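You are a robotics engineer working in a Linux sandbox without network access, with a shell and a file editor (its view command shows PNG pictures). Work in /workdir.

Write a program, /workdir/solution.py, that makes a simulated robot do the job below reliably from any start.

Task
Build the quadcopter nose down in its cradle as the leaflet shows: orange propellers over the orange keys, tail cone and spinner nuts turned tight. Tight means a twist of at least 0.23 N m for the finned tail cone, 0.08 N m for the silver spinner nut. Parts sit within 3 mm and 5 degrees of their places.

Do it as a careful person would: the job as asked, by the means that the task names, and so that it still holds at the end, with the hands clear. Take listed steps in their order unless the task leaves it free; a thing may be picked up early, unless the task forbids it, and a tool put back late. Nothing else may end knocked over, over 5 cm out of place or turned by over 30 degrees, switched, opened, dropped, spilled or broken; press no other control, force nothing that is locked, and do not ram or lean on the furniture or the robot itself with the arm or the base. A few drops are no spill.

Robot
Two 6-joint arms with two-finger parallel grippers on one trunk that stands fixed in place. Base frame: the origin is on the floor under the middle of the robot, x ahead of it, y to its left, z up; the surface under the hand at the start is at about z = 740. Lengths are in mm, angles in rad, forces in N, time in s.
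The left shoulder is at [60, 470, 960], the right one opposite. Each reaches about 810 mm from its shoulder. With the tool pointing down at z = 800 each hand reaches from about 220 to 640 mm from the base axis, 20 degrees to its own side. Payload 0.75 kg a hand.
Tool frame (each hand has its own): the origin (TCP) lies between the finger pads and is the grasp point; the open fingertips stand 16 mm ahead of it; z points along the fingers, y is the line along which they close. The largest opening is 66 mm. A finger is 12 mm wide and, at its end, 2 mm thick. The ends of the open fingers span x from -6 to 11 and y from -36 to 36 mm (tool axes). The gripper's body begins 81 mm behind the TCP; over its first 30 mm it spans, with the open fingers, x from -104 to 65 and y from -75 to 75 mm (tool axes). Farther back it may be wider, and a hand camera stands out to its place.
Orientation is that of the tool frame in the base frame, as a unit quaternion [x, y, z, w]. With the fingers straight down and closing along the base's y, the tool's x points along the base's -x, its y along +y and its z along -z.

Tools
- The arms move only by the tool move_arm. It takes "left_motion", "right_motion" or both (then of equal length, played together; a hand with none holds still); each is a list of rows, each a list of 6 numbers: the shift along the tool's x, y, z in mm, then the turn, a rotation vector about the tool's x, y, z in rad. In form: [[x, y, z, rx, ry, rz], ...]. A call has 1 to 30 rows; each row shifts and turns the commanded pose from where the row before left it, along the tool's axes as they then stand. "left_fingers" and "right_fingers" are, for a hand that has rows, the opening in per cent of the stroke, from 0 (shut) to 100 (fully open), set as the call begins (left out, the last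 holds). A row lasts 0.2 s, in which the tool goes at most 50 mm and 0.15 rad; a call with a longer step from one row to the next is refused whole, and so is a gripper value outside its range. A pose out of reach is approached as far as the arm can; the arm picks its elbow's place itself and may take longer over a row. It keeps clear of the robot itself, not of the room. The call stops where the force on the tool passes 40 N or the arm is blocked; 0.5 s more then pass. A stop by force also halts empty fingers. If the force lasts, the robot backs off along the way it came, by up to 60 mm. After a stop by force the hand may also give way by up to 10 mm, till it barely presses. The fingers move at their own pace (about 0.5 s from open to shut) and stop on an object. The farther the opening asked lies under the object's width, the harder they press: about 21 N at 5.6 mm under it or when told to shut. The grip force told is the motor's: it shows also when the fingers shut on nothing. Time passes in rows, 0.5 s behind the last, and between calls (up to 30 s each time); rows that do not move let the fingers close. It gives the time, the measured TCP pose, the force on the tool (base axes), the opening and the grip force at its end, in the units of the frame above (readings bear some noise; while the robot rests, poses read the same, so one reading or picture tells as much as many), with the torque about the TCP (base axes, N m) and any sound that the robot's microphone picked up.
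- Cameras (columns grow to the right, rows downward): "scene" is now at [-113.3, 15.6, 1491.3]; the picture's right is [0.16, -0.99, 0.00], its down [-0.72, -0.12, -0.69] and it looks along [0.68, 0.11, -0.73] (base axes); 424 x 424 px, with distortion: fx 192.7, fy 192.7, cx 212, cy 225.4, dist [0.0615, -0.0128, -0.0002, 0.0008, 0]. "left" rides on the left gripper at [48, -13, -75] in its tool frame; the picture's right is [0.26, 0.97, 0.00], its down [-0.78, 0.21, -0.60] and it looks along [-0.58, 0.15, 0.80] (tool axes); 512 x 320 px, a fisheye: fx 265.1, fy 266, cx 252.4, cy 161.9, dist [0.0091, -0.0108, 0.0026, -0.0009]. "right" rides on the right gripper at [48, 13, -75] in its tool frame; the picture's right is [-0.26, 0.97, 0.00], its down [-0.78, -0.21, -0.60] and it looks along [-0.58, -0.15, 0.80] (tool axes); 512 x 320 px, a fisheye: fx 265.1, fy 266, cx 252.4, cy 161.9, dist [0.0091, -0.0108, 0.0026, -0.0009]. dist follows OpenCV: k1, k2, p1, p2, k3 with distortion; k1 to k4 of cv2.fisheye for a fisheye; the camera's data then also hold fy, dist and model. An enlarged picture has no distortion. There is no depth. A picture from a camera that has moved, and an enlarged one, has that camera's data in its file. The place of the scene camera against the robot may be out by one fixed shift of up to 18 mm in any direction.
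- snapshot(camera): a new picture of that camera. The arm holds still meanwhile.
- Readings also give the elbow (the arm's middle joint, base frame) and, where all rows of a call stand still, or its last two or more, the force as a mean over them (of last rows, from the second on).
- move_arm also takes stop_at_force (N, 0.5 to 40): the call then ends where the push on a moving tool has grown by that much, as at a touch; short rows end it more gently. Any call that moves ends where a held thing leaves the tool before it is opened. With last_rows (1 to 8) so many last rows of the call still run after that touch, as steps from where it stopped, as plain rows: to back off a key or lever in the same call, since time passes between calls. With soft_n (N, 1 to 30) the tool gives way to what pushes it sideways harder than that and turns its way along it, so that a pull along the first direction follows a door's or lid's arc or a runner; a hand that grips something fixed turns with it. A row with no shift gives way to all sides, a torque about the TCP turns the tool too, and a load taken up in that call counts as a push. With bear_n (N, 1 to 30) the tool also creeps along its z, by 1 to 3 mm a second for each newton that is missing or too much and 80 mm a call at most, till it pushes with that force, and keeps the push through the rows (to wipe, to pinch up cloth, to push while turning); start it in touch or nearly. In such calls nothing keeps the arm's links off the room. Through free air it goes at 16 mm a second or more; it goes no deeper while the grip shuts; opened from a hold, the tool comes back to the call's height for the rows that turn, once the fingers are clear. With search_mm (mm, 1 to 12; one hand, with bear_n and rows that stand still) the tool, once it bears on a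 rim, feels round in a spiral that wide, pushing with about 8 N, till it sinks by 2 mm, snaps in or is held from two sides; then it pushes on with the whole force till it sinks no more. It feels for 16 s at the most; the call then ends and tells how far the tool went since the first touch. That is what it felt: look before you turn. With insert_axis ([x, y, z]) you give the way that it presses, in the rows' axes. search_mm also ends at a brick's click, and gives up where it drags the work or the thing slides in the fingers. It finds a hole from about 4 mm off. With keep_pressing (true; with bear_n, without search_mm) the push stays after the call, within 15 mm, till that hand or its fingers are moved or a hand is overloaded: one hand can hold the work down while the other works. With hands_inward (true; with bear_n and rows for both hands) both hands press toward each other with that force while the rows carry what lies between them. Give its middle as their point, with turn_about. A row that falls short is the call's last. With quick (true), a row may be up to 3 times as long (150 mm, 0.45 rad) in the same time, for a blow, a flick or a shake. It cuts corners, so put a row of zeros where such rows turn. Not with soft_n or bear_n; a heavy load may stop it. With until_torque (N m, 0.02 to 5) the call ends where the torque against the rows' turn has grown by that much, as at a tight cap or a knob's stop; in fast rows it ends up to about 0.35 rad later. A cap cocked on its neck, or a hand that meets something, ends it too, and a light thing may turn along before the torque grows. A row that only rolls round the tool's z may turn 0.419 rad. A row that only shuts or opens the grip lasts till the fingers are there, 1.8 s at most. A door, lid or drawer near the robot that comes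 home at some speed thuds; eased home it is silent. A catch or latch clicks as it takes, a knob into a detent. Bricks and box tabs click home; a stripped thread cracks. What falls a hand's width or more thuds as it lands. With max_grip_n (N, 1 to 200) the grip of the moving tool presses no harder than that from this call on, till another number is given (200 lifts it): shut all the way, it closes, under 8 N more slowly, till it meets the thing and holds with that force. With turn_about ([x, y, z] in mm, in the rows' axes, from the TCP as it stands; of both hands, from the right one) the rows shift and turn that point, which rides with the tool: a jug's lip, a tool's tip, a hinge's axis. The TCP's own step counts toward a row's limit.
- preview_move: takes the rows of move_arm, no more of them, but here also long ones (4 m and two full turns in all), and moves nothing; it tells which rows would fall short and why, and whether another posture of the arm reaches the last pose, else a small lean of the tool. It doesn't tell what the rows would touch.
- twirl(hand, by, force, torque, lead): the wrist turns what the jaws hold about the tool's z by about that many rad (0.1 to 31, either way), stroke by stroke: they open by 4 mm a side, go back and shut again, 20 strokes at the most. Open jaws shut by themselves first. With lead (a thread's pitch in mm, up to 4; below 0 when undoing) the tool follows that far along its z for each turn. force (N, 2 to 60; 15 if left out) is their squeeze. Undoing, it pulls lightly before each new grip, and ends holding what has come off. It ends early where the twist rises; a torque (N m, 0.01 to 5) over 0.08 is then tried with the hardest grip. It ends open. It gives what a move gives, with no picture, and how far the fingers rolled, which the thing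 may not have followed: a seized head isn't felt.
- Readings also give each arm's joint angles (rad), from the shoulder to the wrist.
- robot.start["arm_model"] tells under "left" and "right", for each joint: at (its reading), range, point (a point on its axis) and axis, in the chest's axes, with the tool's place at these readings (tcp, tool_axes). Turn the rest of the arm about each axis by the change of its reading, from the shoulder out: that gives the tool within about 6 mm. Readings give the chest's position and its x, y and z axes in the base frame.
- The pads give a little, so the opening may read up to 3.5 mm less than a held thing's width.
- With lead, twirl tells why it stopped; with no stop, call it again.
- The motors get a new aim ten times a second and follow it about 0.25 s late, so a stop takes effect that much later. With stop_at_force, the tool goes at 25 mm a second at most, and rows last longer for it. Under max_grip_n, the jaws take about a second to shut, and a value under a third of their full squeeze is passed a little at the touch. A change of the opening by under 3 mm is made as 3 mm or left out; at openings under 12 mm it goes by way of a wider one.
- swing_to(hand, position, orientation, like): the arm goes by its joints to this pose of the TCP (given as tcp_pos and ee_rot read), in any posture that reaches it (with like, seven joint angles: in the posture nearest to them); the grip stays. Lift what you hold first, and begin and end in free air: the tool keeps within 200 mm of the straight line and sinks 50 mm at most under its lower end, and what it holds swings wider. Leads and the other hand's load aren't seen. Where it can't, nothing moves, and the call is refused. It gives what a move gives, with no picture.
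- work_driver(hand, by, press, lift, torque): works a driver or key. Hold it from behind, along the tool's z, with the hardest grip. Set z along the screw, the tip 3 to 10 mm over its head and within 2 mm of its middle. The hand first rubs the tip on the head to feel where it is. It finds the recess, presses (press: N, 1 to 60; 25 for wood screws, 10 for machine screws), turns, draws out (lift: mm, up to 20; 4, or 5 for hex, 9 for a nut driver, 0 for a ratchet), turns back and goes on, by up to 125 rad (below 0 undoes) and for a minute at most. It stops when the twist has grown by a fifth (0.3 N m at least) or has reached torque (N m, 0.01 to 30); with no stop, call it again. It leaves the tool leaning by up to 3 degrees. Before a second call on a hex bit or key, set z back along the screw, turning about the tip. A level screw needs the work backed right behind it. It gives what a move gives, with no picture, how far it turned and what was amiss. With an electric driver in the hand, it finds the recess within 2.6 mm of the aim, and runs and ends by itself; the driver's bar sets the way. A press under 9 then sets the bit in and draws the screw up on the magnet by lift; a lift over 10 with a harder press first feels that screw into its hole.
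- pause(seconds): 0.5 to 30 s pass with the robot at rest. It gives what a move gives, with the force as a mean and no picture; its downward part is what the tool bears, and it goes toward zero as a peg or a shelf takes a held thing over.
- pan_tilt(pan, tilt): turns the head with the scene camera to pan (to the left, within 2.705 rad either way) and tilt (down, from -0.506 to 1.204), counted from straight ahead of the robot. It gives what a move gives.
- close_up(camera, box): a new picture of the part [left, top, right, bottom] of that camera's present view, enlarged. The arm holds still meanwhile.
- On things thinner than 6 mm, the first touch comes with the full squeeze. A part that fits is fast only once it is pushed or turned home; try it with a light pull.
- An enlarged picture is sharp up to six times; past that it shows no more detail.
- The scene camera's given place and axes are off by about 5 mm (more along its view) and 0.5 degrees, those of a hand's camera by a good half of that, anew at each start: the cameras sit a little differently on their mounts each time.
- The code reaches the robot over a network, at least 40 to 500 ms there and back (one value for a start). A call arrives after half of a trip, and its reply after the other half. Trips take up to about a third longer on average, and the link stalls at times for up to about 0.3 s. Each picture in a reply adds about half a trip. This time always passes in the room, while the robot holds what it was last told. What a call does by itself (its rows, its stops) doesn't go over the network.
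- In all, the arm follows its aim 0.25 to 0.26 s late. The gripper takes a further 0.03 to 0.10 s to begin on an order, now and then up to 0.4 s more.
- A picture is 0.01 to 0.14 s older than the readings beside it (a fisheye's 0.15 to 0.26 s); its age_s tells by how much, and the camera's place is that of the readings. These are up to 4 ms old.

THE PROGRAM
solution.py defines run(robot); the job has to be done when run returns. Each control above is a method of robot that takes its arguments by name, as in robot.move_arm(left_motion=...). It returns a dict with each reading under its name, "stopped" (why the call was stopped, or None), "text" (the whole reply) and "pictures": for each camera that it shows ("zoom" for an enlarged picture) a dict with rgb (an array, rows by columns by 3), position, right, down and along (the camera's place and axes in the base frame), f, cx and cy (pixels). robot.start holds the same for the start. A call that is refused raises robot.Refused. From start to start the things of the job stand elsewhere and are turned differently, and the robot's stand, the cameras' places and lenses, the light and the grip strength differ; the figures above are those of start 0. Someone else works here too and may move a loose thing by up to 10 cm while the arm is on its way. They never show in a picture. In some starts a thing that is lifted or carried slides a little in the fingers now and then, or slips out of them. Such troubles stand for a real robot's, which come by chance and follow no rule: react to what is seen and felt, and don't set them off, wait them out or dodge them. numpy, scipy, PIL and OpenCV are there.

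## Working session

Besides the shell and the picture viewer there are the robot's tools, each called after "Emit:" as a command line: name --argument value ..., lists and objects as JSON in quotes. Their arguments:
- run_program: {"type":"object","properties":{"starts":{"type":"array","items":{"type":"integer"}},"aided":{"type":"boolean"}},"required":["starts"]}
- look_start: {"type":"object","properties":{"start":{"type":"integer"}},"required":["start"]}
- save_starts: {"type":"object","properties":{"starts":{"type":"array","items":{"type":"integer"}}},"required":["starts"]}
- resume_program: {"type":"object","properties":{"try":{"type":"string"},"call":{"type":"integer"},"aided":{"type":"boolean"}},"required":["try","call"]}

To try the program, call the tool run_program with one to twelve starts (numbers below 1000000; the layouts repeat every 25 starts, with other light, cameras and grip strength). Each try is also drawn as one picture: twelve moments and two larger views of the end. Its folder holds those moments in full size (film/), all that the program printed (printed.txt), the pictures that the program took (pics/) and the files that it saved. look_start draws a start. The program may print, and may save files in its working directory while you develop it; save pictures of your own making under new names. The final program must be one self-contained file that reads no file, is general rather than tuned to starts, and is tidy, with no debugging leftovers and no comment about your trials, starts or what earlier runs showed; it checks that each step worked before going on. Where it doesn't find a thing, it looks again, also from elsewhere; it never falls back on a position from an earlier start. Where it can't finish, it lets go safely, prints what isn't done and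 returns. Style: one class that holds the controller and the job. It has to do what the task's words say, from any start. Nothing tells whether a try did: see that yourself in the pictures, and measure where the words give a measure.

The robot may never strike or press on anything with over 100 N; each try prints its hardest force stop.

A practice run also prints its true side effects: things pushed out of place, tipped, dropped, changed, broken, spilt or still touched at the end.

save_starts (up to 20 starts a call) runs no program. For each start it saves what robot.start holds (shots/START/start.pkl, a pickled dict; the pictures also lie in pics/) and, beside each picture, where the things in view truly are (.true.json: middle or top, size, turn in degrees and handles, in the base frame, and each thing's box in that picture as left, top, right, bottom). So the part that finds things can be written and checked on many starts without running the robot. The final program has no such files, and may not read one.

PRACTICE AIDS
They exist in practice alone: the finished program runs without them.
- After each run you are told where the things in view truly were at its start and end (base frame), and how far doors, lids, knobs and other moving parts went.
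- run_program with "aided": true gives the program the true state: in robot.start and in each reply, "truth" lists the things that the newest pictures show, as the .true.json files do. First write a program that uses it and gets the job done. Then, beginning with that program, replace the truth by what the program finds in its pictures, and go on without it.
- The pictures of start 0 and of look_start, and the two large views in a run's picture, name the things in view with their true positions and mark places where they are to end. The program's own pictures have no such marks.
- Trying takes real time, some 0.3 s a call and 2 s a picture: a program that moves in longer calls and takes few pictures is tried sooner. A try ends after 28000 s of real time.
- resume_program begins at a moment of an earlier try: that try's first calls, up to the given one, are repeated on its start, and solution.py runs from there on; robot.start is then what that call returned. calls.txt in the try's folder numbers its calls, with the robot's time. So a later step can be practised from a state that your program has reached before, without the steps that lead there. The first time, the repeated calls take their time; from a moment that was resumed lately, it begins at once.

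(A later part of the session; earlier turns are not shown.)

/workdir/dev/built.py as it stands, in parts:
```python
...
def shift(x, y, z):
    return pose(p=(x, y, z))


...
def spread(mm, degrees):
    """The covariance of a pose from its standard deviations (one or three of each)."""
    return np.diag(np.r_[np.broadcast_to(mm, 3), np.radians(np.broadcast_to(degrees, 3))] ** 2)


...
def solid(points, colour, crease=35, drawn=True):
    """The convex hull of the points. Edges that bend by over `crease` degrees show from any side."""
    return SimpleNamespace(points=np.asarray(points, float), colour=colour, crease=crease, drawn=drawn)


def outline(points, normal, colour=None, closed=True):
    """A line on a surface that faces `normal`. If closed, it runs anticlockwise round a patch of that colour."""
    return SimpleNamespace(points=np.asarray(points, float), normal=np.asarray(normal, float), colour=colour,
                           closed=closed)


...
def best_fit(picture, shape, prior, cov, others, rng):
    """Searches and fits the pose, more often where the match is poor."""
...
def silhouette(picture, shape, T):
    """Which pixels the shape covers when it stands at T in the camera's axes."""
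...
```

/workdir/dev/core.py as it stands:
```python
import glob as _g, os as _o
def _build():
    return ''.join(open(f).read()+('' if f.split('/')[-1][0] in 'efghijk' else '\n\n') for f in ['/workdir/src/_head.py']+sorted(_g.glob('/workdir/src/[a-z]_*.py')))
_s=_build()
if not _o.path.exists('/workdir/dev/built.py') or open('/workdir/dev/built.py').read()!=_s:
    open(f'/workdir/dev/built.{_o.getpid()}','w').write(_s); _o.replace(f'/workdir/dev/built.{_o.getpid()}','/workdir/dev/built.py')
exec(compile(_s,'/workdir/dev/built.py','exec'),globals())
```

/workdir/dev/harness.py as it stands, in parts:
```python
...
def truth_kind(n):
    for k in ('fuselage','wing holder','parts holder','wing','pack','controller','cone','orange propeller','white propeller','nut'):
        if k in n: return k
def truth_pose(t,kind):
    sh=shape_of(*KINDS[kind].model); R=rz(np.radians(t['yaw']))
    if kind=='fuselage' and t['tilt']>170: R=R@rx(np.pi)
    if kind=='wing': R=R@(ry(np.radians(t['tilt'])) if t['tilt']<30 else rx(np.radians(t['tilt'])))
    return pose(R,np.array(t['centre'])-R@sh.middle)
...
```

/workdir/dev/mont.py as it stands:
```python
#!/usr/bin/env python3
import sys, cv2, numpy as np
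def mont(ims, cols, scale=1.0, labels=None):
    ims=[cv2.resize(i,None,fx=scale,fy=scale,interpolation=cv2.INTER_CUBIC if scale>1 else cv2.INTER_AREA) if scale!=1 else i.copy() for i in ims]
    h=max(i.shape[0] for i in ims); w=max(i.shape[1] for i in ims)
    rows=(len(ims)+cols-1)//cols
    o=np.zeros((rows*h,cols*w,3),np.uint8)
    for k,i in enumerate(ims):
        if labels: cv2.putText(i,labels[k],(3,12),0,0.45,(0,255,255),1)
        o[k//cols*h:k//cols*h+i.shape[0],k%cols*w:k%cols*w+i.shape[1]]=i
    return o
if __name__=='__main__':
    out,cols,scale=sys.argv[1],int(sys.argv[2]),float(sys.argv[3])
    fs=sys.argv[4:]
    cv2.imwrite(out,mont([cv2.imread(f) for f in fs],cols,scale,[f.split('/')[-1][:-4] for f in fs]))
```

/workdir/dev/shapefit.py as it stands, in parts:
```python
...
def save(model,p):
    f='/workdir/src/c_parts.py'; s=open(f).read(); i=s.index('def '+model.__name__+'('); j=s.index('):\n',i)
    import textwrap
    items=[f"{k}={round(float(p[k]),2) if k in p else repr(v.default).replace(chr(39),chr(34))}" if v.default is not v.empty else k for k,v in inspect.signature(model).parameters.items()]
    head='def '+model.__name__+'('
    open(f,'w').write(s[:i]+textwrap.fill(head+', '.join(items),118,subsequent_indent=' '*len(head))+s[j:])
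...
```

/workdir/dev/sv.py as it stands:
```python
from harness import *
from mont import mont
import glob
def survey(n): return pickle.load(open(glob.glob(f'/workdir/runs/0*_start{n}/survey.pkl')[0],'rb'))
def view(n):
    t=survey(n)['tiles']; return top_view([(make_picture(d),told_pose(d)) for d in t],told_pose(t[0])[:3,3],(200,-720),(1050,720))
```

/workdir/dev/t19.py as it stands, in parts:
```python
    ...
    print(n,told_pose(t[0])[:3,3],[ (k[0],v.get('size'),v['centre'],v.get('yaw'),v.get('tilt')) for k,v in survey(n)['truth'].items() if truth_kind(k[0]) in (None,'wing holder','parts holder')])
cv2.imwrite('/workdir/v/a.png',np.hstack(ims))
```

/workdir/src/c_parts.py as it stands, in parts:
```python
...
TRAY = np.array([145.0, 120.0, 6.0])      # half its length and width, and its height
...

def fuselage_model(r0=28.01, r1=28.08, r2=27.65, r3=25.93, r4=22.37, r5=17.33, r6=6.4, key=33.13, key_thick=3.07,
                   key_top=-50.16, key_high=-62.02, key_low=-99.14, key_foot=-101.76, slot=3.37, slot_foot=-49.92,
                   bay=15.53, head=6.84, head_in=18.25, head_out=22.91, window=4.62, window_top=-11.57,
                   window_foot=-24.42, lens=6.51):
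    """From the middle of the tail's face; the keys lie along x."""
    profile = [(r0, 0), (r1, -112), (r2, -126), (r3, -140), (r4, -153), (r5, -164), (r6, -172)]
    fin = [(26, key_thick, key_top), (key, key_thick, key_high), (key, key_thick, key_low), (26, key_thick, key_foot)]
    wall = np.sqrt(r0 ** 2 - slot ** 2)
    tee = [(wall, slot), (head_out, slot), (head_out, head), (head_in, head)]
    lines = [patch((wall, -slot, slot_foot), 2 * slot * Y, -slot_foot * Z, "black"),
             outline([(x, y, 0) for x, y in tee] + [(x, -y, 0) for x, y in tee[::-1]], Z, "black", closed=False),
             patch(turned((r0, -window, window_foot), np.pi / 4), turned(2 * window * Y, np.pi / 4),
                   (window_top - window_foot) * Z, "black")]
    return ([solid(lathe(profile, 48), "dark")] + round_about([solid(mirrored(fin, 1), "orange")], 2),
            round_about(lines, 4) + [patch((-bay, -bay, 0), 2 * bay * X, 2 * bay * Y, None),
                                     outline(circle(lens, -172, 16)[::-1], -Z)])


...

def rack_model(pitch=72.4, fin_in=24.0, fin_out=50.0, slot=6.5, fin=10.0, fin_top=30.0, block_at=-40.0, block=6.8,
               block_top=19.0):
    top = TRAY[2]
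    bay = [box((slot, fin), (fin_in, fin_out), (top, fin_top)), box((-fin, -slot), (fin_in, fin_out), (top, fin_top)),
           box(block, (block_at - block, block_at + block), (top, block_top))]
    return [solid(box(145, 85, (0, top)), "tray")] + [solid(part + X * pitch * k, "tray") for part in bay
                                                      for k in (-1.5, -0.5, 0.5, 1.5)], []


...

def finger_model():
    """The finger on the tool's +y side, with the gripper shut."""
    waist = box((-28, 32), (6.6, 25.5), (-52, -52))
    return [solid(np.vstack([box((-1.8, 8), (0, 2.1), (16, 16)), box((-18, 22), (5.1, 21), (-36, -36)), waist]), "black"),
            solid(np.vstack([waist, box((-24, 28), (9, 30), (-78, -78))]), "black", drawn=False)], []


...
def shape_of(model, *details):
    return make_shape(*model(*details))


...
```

View /workdir/v/leaflet.png

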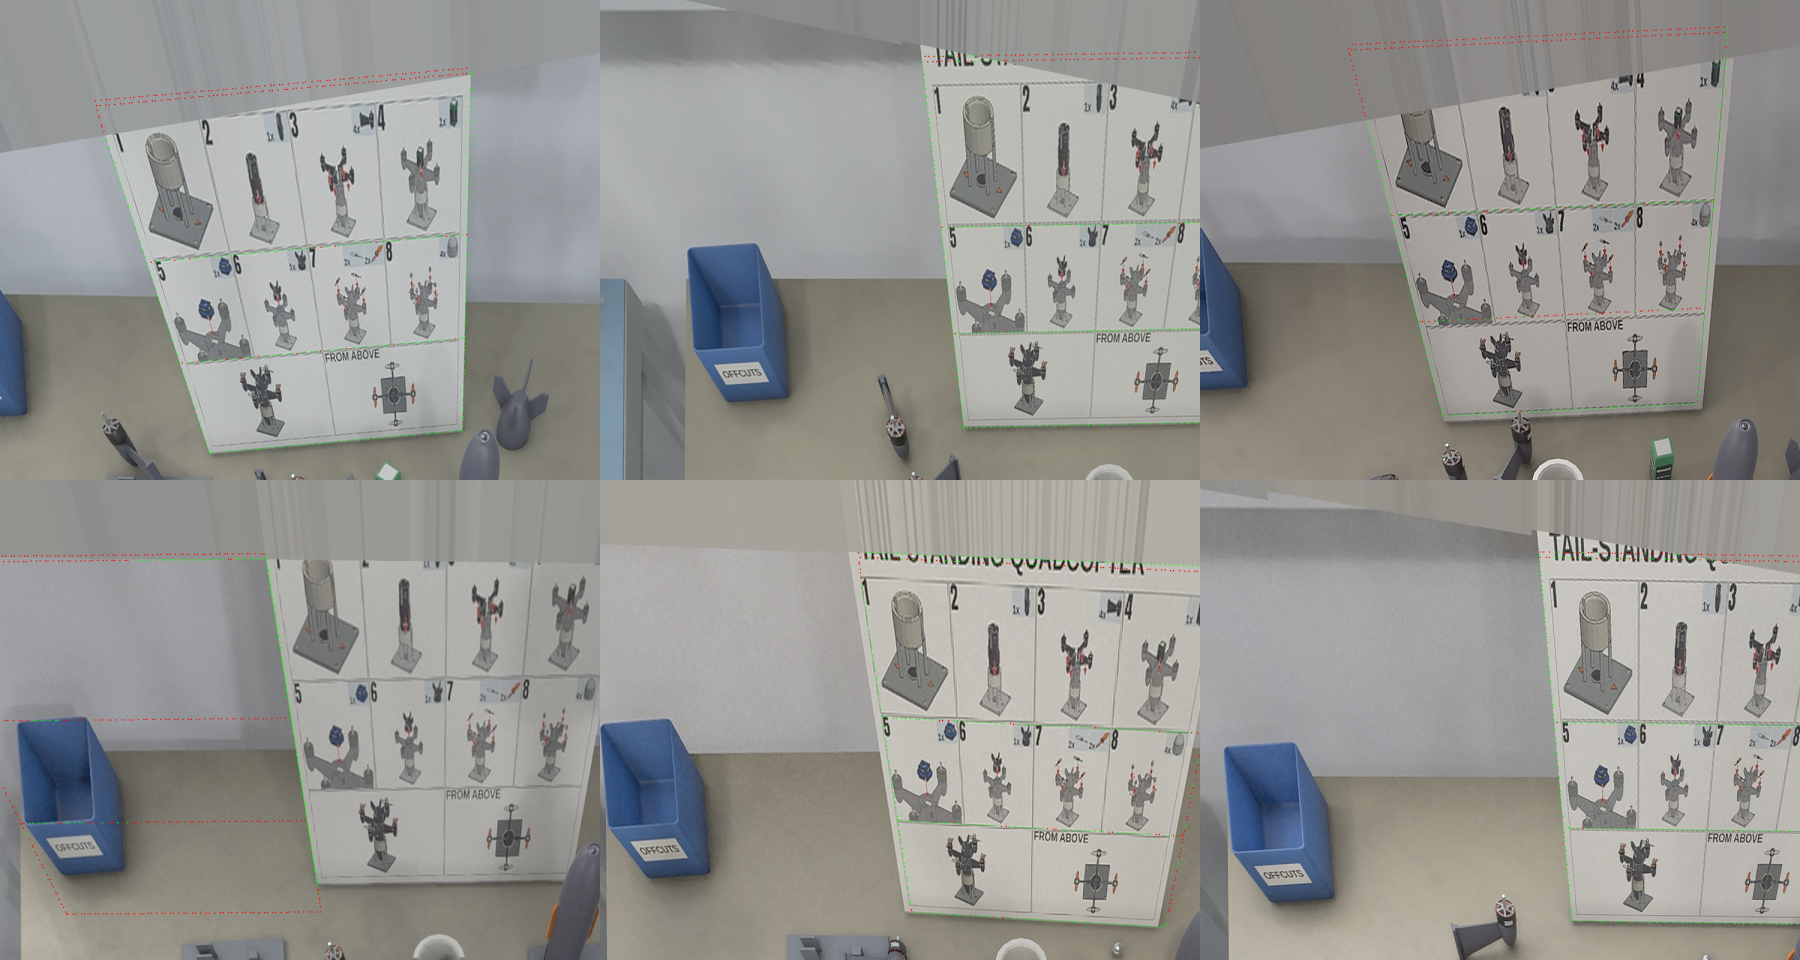

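View /workdir/v/rack.png

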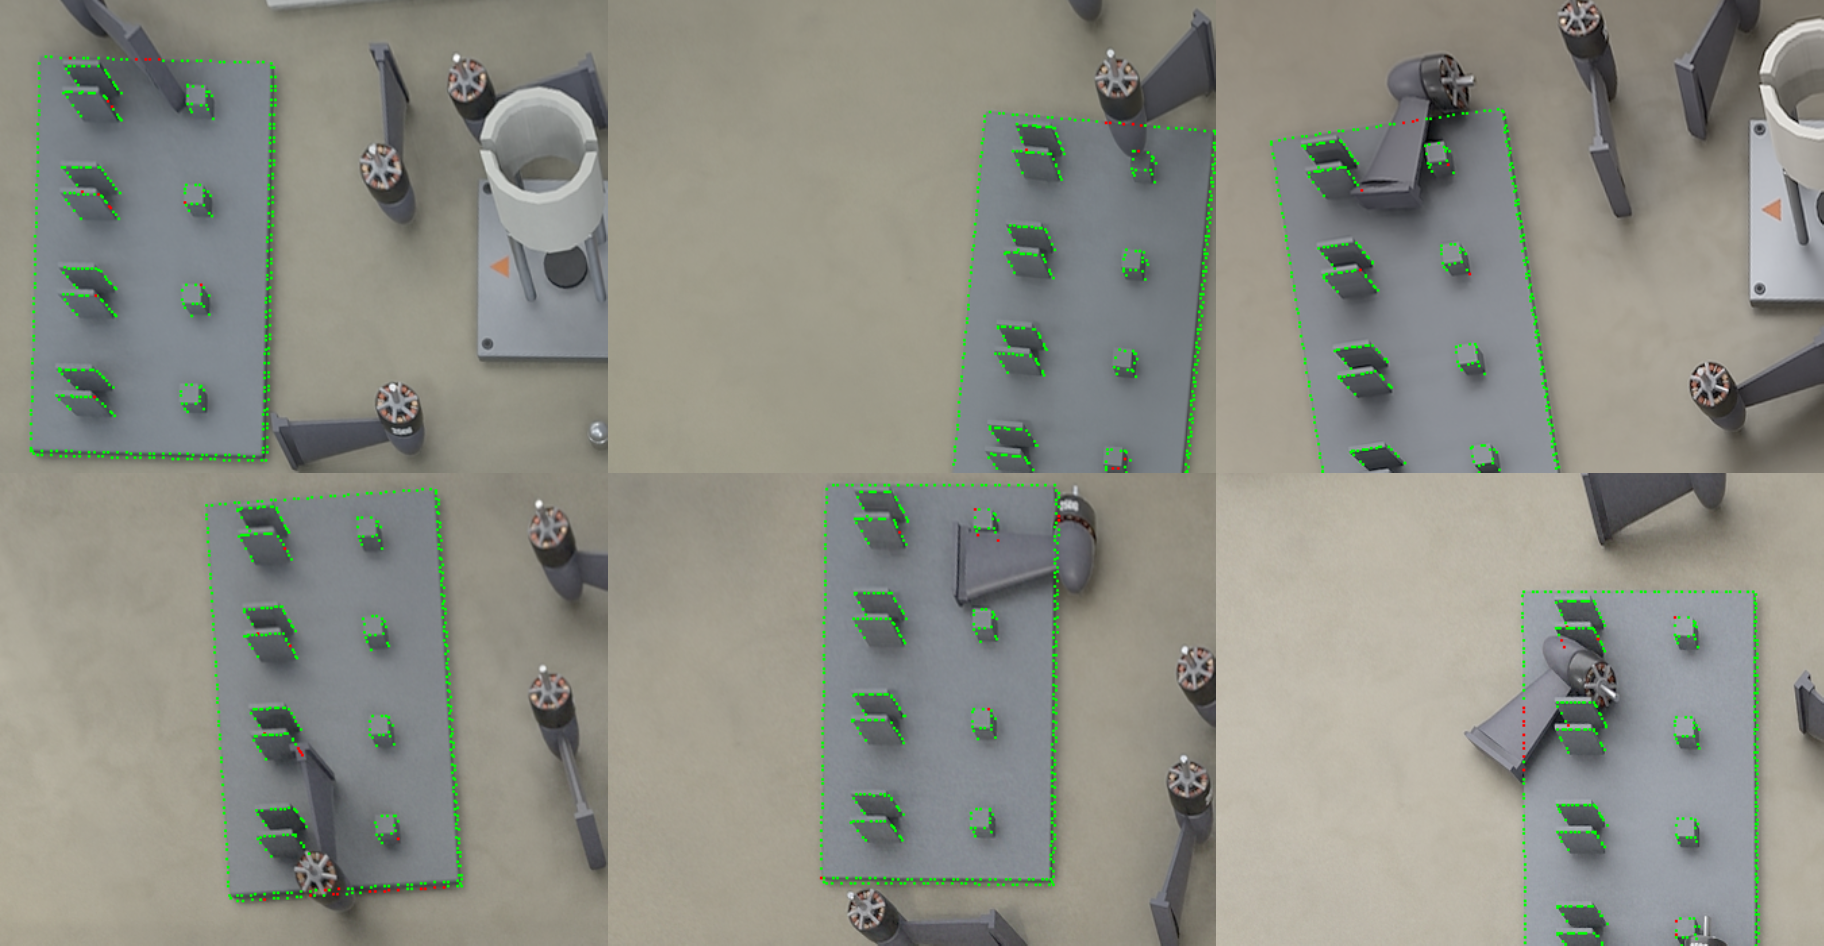

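```bash
cd /workdir/dev; export OPENBLAS_NUM_THREADS=1; python - <<'E'
f='/workdir/src/c_parts.py'; s=open(f).read()
i=s.index('def rack_model'); j=s.index('def finger_model')
s=s[:i]+'''def rack_model(pitch=72.33, fin_in=24.06, fin_out=51.65, slot=7.5, fin=10.2, fin_top=28.5, block_at=-37.31, block=6.81,
               block_top=18.26):
    top = TRAY[2]
    bay = [box((slot, fin), (fin_in, fin_out), (top, fin_top)), box((-fin, -slot), (fin_in, fin_out), (top, fin_top)),
           box(block, (block_at - block, block_at + block), (top, block_top))]
    return [solid(box(145, 85, (0, top)), "tray")] + [solid(part + X * pitch * k, "tray") for part in bay
                                                      for k in (-1.5, -0.5, 0.5, 1.5)], []


def leaflet_model(half=212.0, lean=0.55, frame=203.0, row0=8.0, row1=84.0, row2=158.0, row3=232.0):
    """From the middle of its lower edge; it leans back along x."""
    def line(*ends):
        return outline([(lean * z, y, z) for y, z in ends], -X, closed=False)

    board = np.array([(lean * z + back, y, z) for z in (0, 268) for y in (half, -half) for back in (0, 6)])
    return ([solid(board, "white"), solid(box((6, 190), half, (0, 6)), None, drawn=False)],
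            [line((-frame, z), (frame, z)) for z in (row0, row1, row2, row3)]
            + [line((frame * k / 2, row1 if k % 2 else row0), (frame * k / 2, row3)) for k in range(-2, 3)])


'''+s[j:]
open(f,'w').write(s)
E
sed -i 's/\[0.05 if k==.twist. else 1 for k in keys\]/[0.01 if k=="lean" else 1 for k in keys]/' shapefit.py
python t18.py leaflet 
```

```text
0 1.8 0.45 0.53 [673.08 161.66 740.06] 5
1 1.6 0.45 0.61 [702.98 -98.3  740.05] 1
2 1.6 0.42 0.5 [717.84  94.08 739.99] 3
3 1.4 0.43 0.59 [730.13 -20.79 739.94] 1
4 1.4 0.44 0.53 [677.18   0.41 740.02] -3
5 1.8 0.42 0.54 [ 663.23 -110.66  739.95] -1
6 1.5 0.44 0.6 [716.16 295.74 739.98] -3
7 1.8 0.54 0.58 [628.24   3.86 740.01] -2
8 1.4 0.45 0.62 [714.15  46.73 739.94] 6
9 1.5 0.43 0.6 [706.25  95.13 739.97] 6
10 1.5 0.36 0.45 [652.65 282.31 739.94] 3
11 1.5 0.42 0.57 [685.56 194.09 740.01] -5
half=211.79 lean=0.54 frame=203.15 row0=5.72 row1=82.97 row2=160.84 row3=235.56
Q [0.55 0.61 0.45 0.65 0.54 0.63 0.59 0.58 0.65 0.61 0.49 0.58] W [-0.   -0.   -0.05] [0. 0. 1.] maxD [7.54 2.14 0.81 0.7  1.18 1.65]
```

View /workdir/v/leaflet.png

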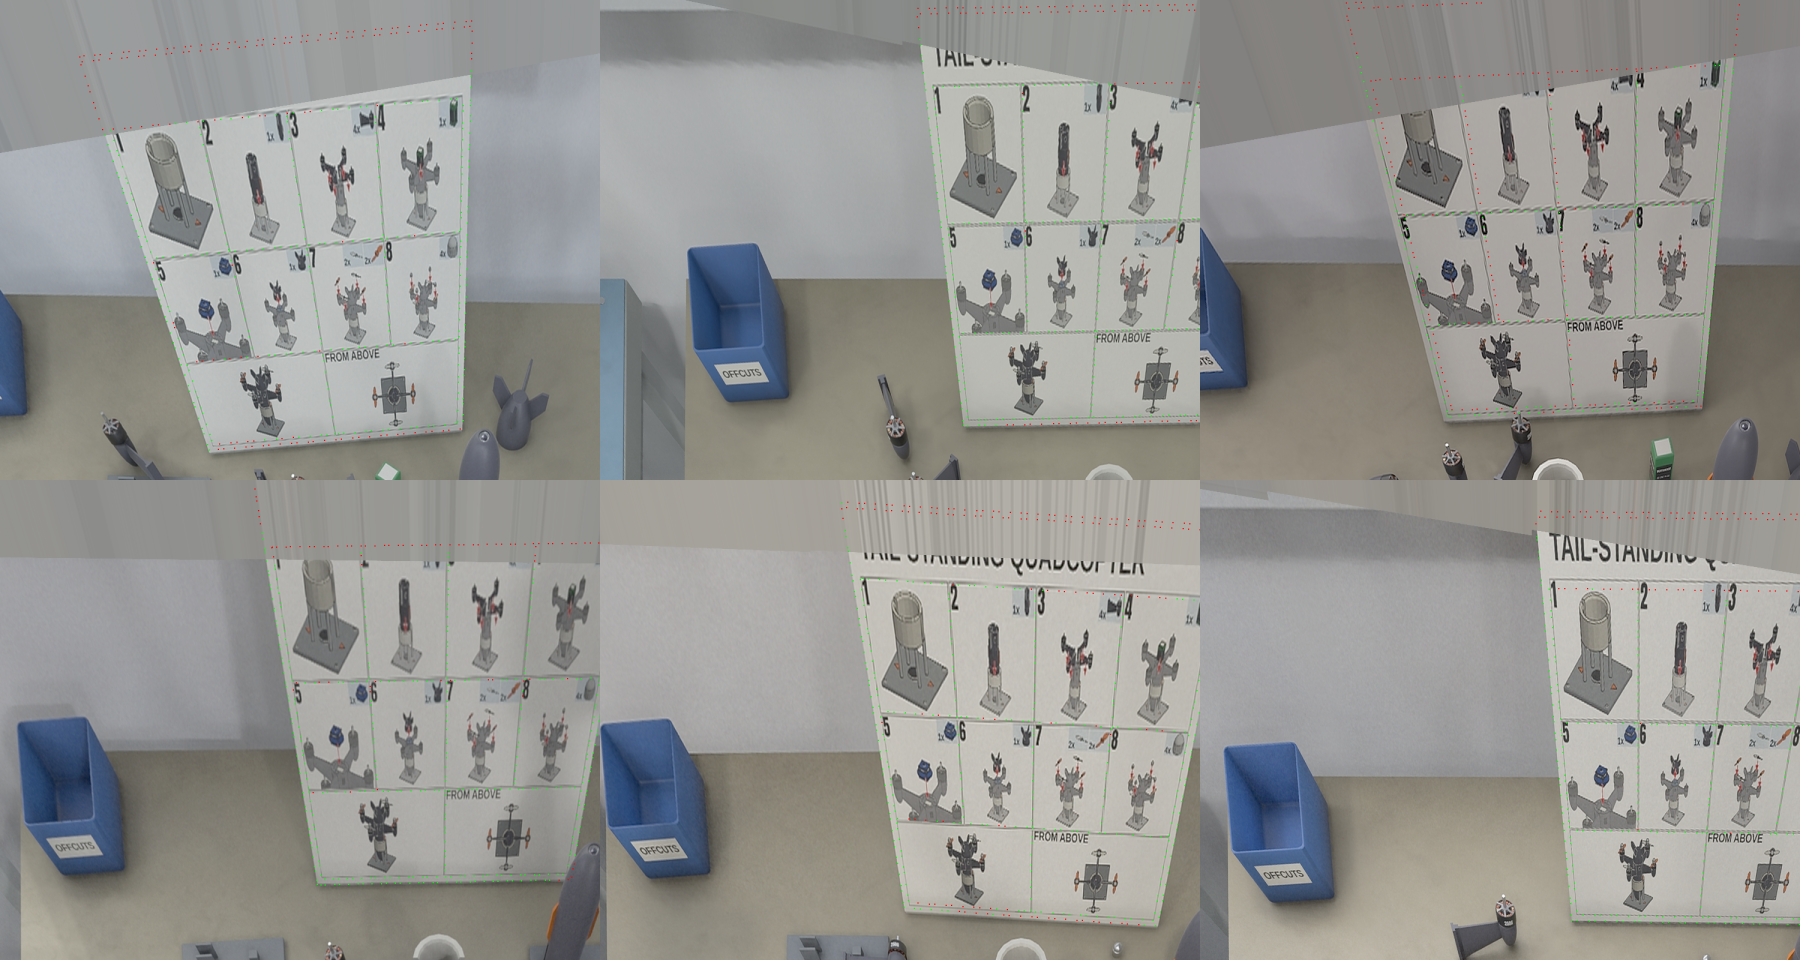

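```bash
cd /workdir/dev; export OPENBLAS_NUM_THREADS=1; sed -i 's/def leaflet_model(half=212.0, lean=0.55, frame=203.0, row0=8.0, row1=84.0, row2=158.0, row3=232.0)/def leaflet_model(half=211.8, lean=0.54, frame=203.2, row0=8.0, row1=83.0, row2=160.8, row3=235.6)/' ../src/c_parts.py
cat > t20.py <<'E'
from sv import *
# colour statistics inside true silhouettes
rng=np.random.default_rng(0); S={}
for n in range(12):
    p=view(n); tr=list(survey(n)['truth'].values()); rgb=np.log(p.rgb.clip(0)+6)
    F=np.dstack([rgb.mean(2),rgb[...,0]-rgb[...,2],rgb[...,1]-rgb.mean(2)]); ref=np.median(F[400:800:4,100:1340:4][p.covered[400:800:4,100:1340:4]],0)
    print(n,ref,[ (truth_kind(t['name'])[:4],t['tilt']) for t in tr if truth_kind(t['name']) and 3<t['tilt']<177],len(tr))
    off=None
    for t in sorted(tr,key=lambda t:-np.prod(t['size'])):
        k=truth_kind(t['name'])
        if k not in KINDS or t['tilt']>3 and k not in('fuselage','wing'): continue
        sh=shape_of(*KINDS[k].model); T=truth_pose(t,k)
        f=best_fit(p,sh,inv(p.told)@shift(*(off if off is not None else (0,0)),0)@T,spread((15,15,1) if off is None else (4,4,2),(1,1,5)),[],rng)
        if f is None or f.quality<0.55: continue
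        if off is None: off=(p.told@f.pose)[:2,3]-T[:2,3]
        m=cv2.erode(silhouette(p,sh,f.pose),np.ones((3,3),np.uint8))>0
        S.setdefault(k,[]).append((F[m]-ref)[rng.integers(m.sum(),size=150)])
    S.setdefault('table',[]).append((F[400:800,100:1340].reshape(-1,3)-ref)[rng.integers(400*1240,size=600)])
ims=[]
for k,v in S.items():
    v=np.vstack(v); im=np.full((300,600,3),255,np.uint8)
    for o in (0,300): cv2.line(im,(o+150,0),(o+150,300),(200,200,200)); cv2.line(im,(o,150),(o+300,150),(200,200,200))
    for a,b,c in v:
        im[int(np.clip(150-a*100,0,299)),int(np.clip(150+b*100,0,299))]=0; im[int(np.clip(150-c*300,0,299)),300+int(np.clip(150+b*100,0,299))]=0
    cv2.putText(im,f'{k} {len(v)//150}',(3,15),0,.5,(0,0,255)); ims.append(im)
cv2.imwrite('/workdir/v/a.png',mont(ims,3,1))
E
python t20.py
```

```text
0 [4.55 0.14 0.03] [('wing', 9), ('wing', 13), ('wing', 9), ('wing', 9)] 16
1 [4.56 0.19 0.04] [('wing', 9), ('wing', 9), ('wing', 4), ('wing', 9)] 17
2 [4.37 0.18 0.02] [('wing', 9), ('wing', 9), ('wing', 77), ('wing', 9), ('cone', 7)] 17
3 [4.5  0.17 0.03] [('cont', 15), ('wing', 13), ('wing', 9), ('wing', 9), ('wing', 9), ('cone', 9)] 17
4 [4.59 0.19 0.03] [('cont', 15), ('wing', 9), ('wing', 9), ('wing', 14), ('wing', 87), ('nut', 90)] 16
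5 [4.78 0.16 0.02] [('wing', 9), ('wing', 78), ('wing', 9), ('wing', 83), ('cone', 10)] 16
6 [4.57 0.24 0.03] [('wing', 85), ('wing', 85), ('wing', 9), ('wing', 85)] 17
7 [4.52 0.21 0.03] [('pack', 15), ('wing', 85), ('wing', 13), ('wing', 9), ('wing', 9)] 16
8 [4.46 0.27 0.03] [('wing', 13), ('wing', 9), ('wing', 9)] 16
9 [4.62 0.21 0.03] [('wing', 9), ('wing', 9), ('wing', 85), ('wing', 87), ('cone', 9)] 17
10 [4.37 0.19 0.02] [('wing', 9), ('wing', 85), ('wing', 9), ('wing', 9)] 17
11 [4.67 0.18 0.03] [('wing', 9), ('wing', 13), ('wing', 13), ('wing', 9), ('cone', 7)] 17
```

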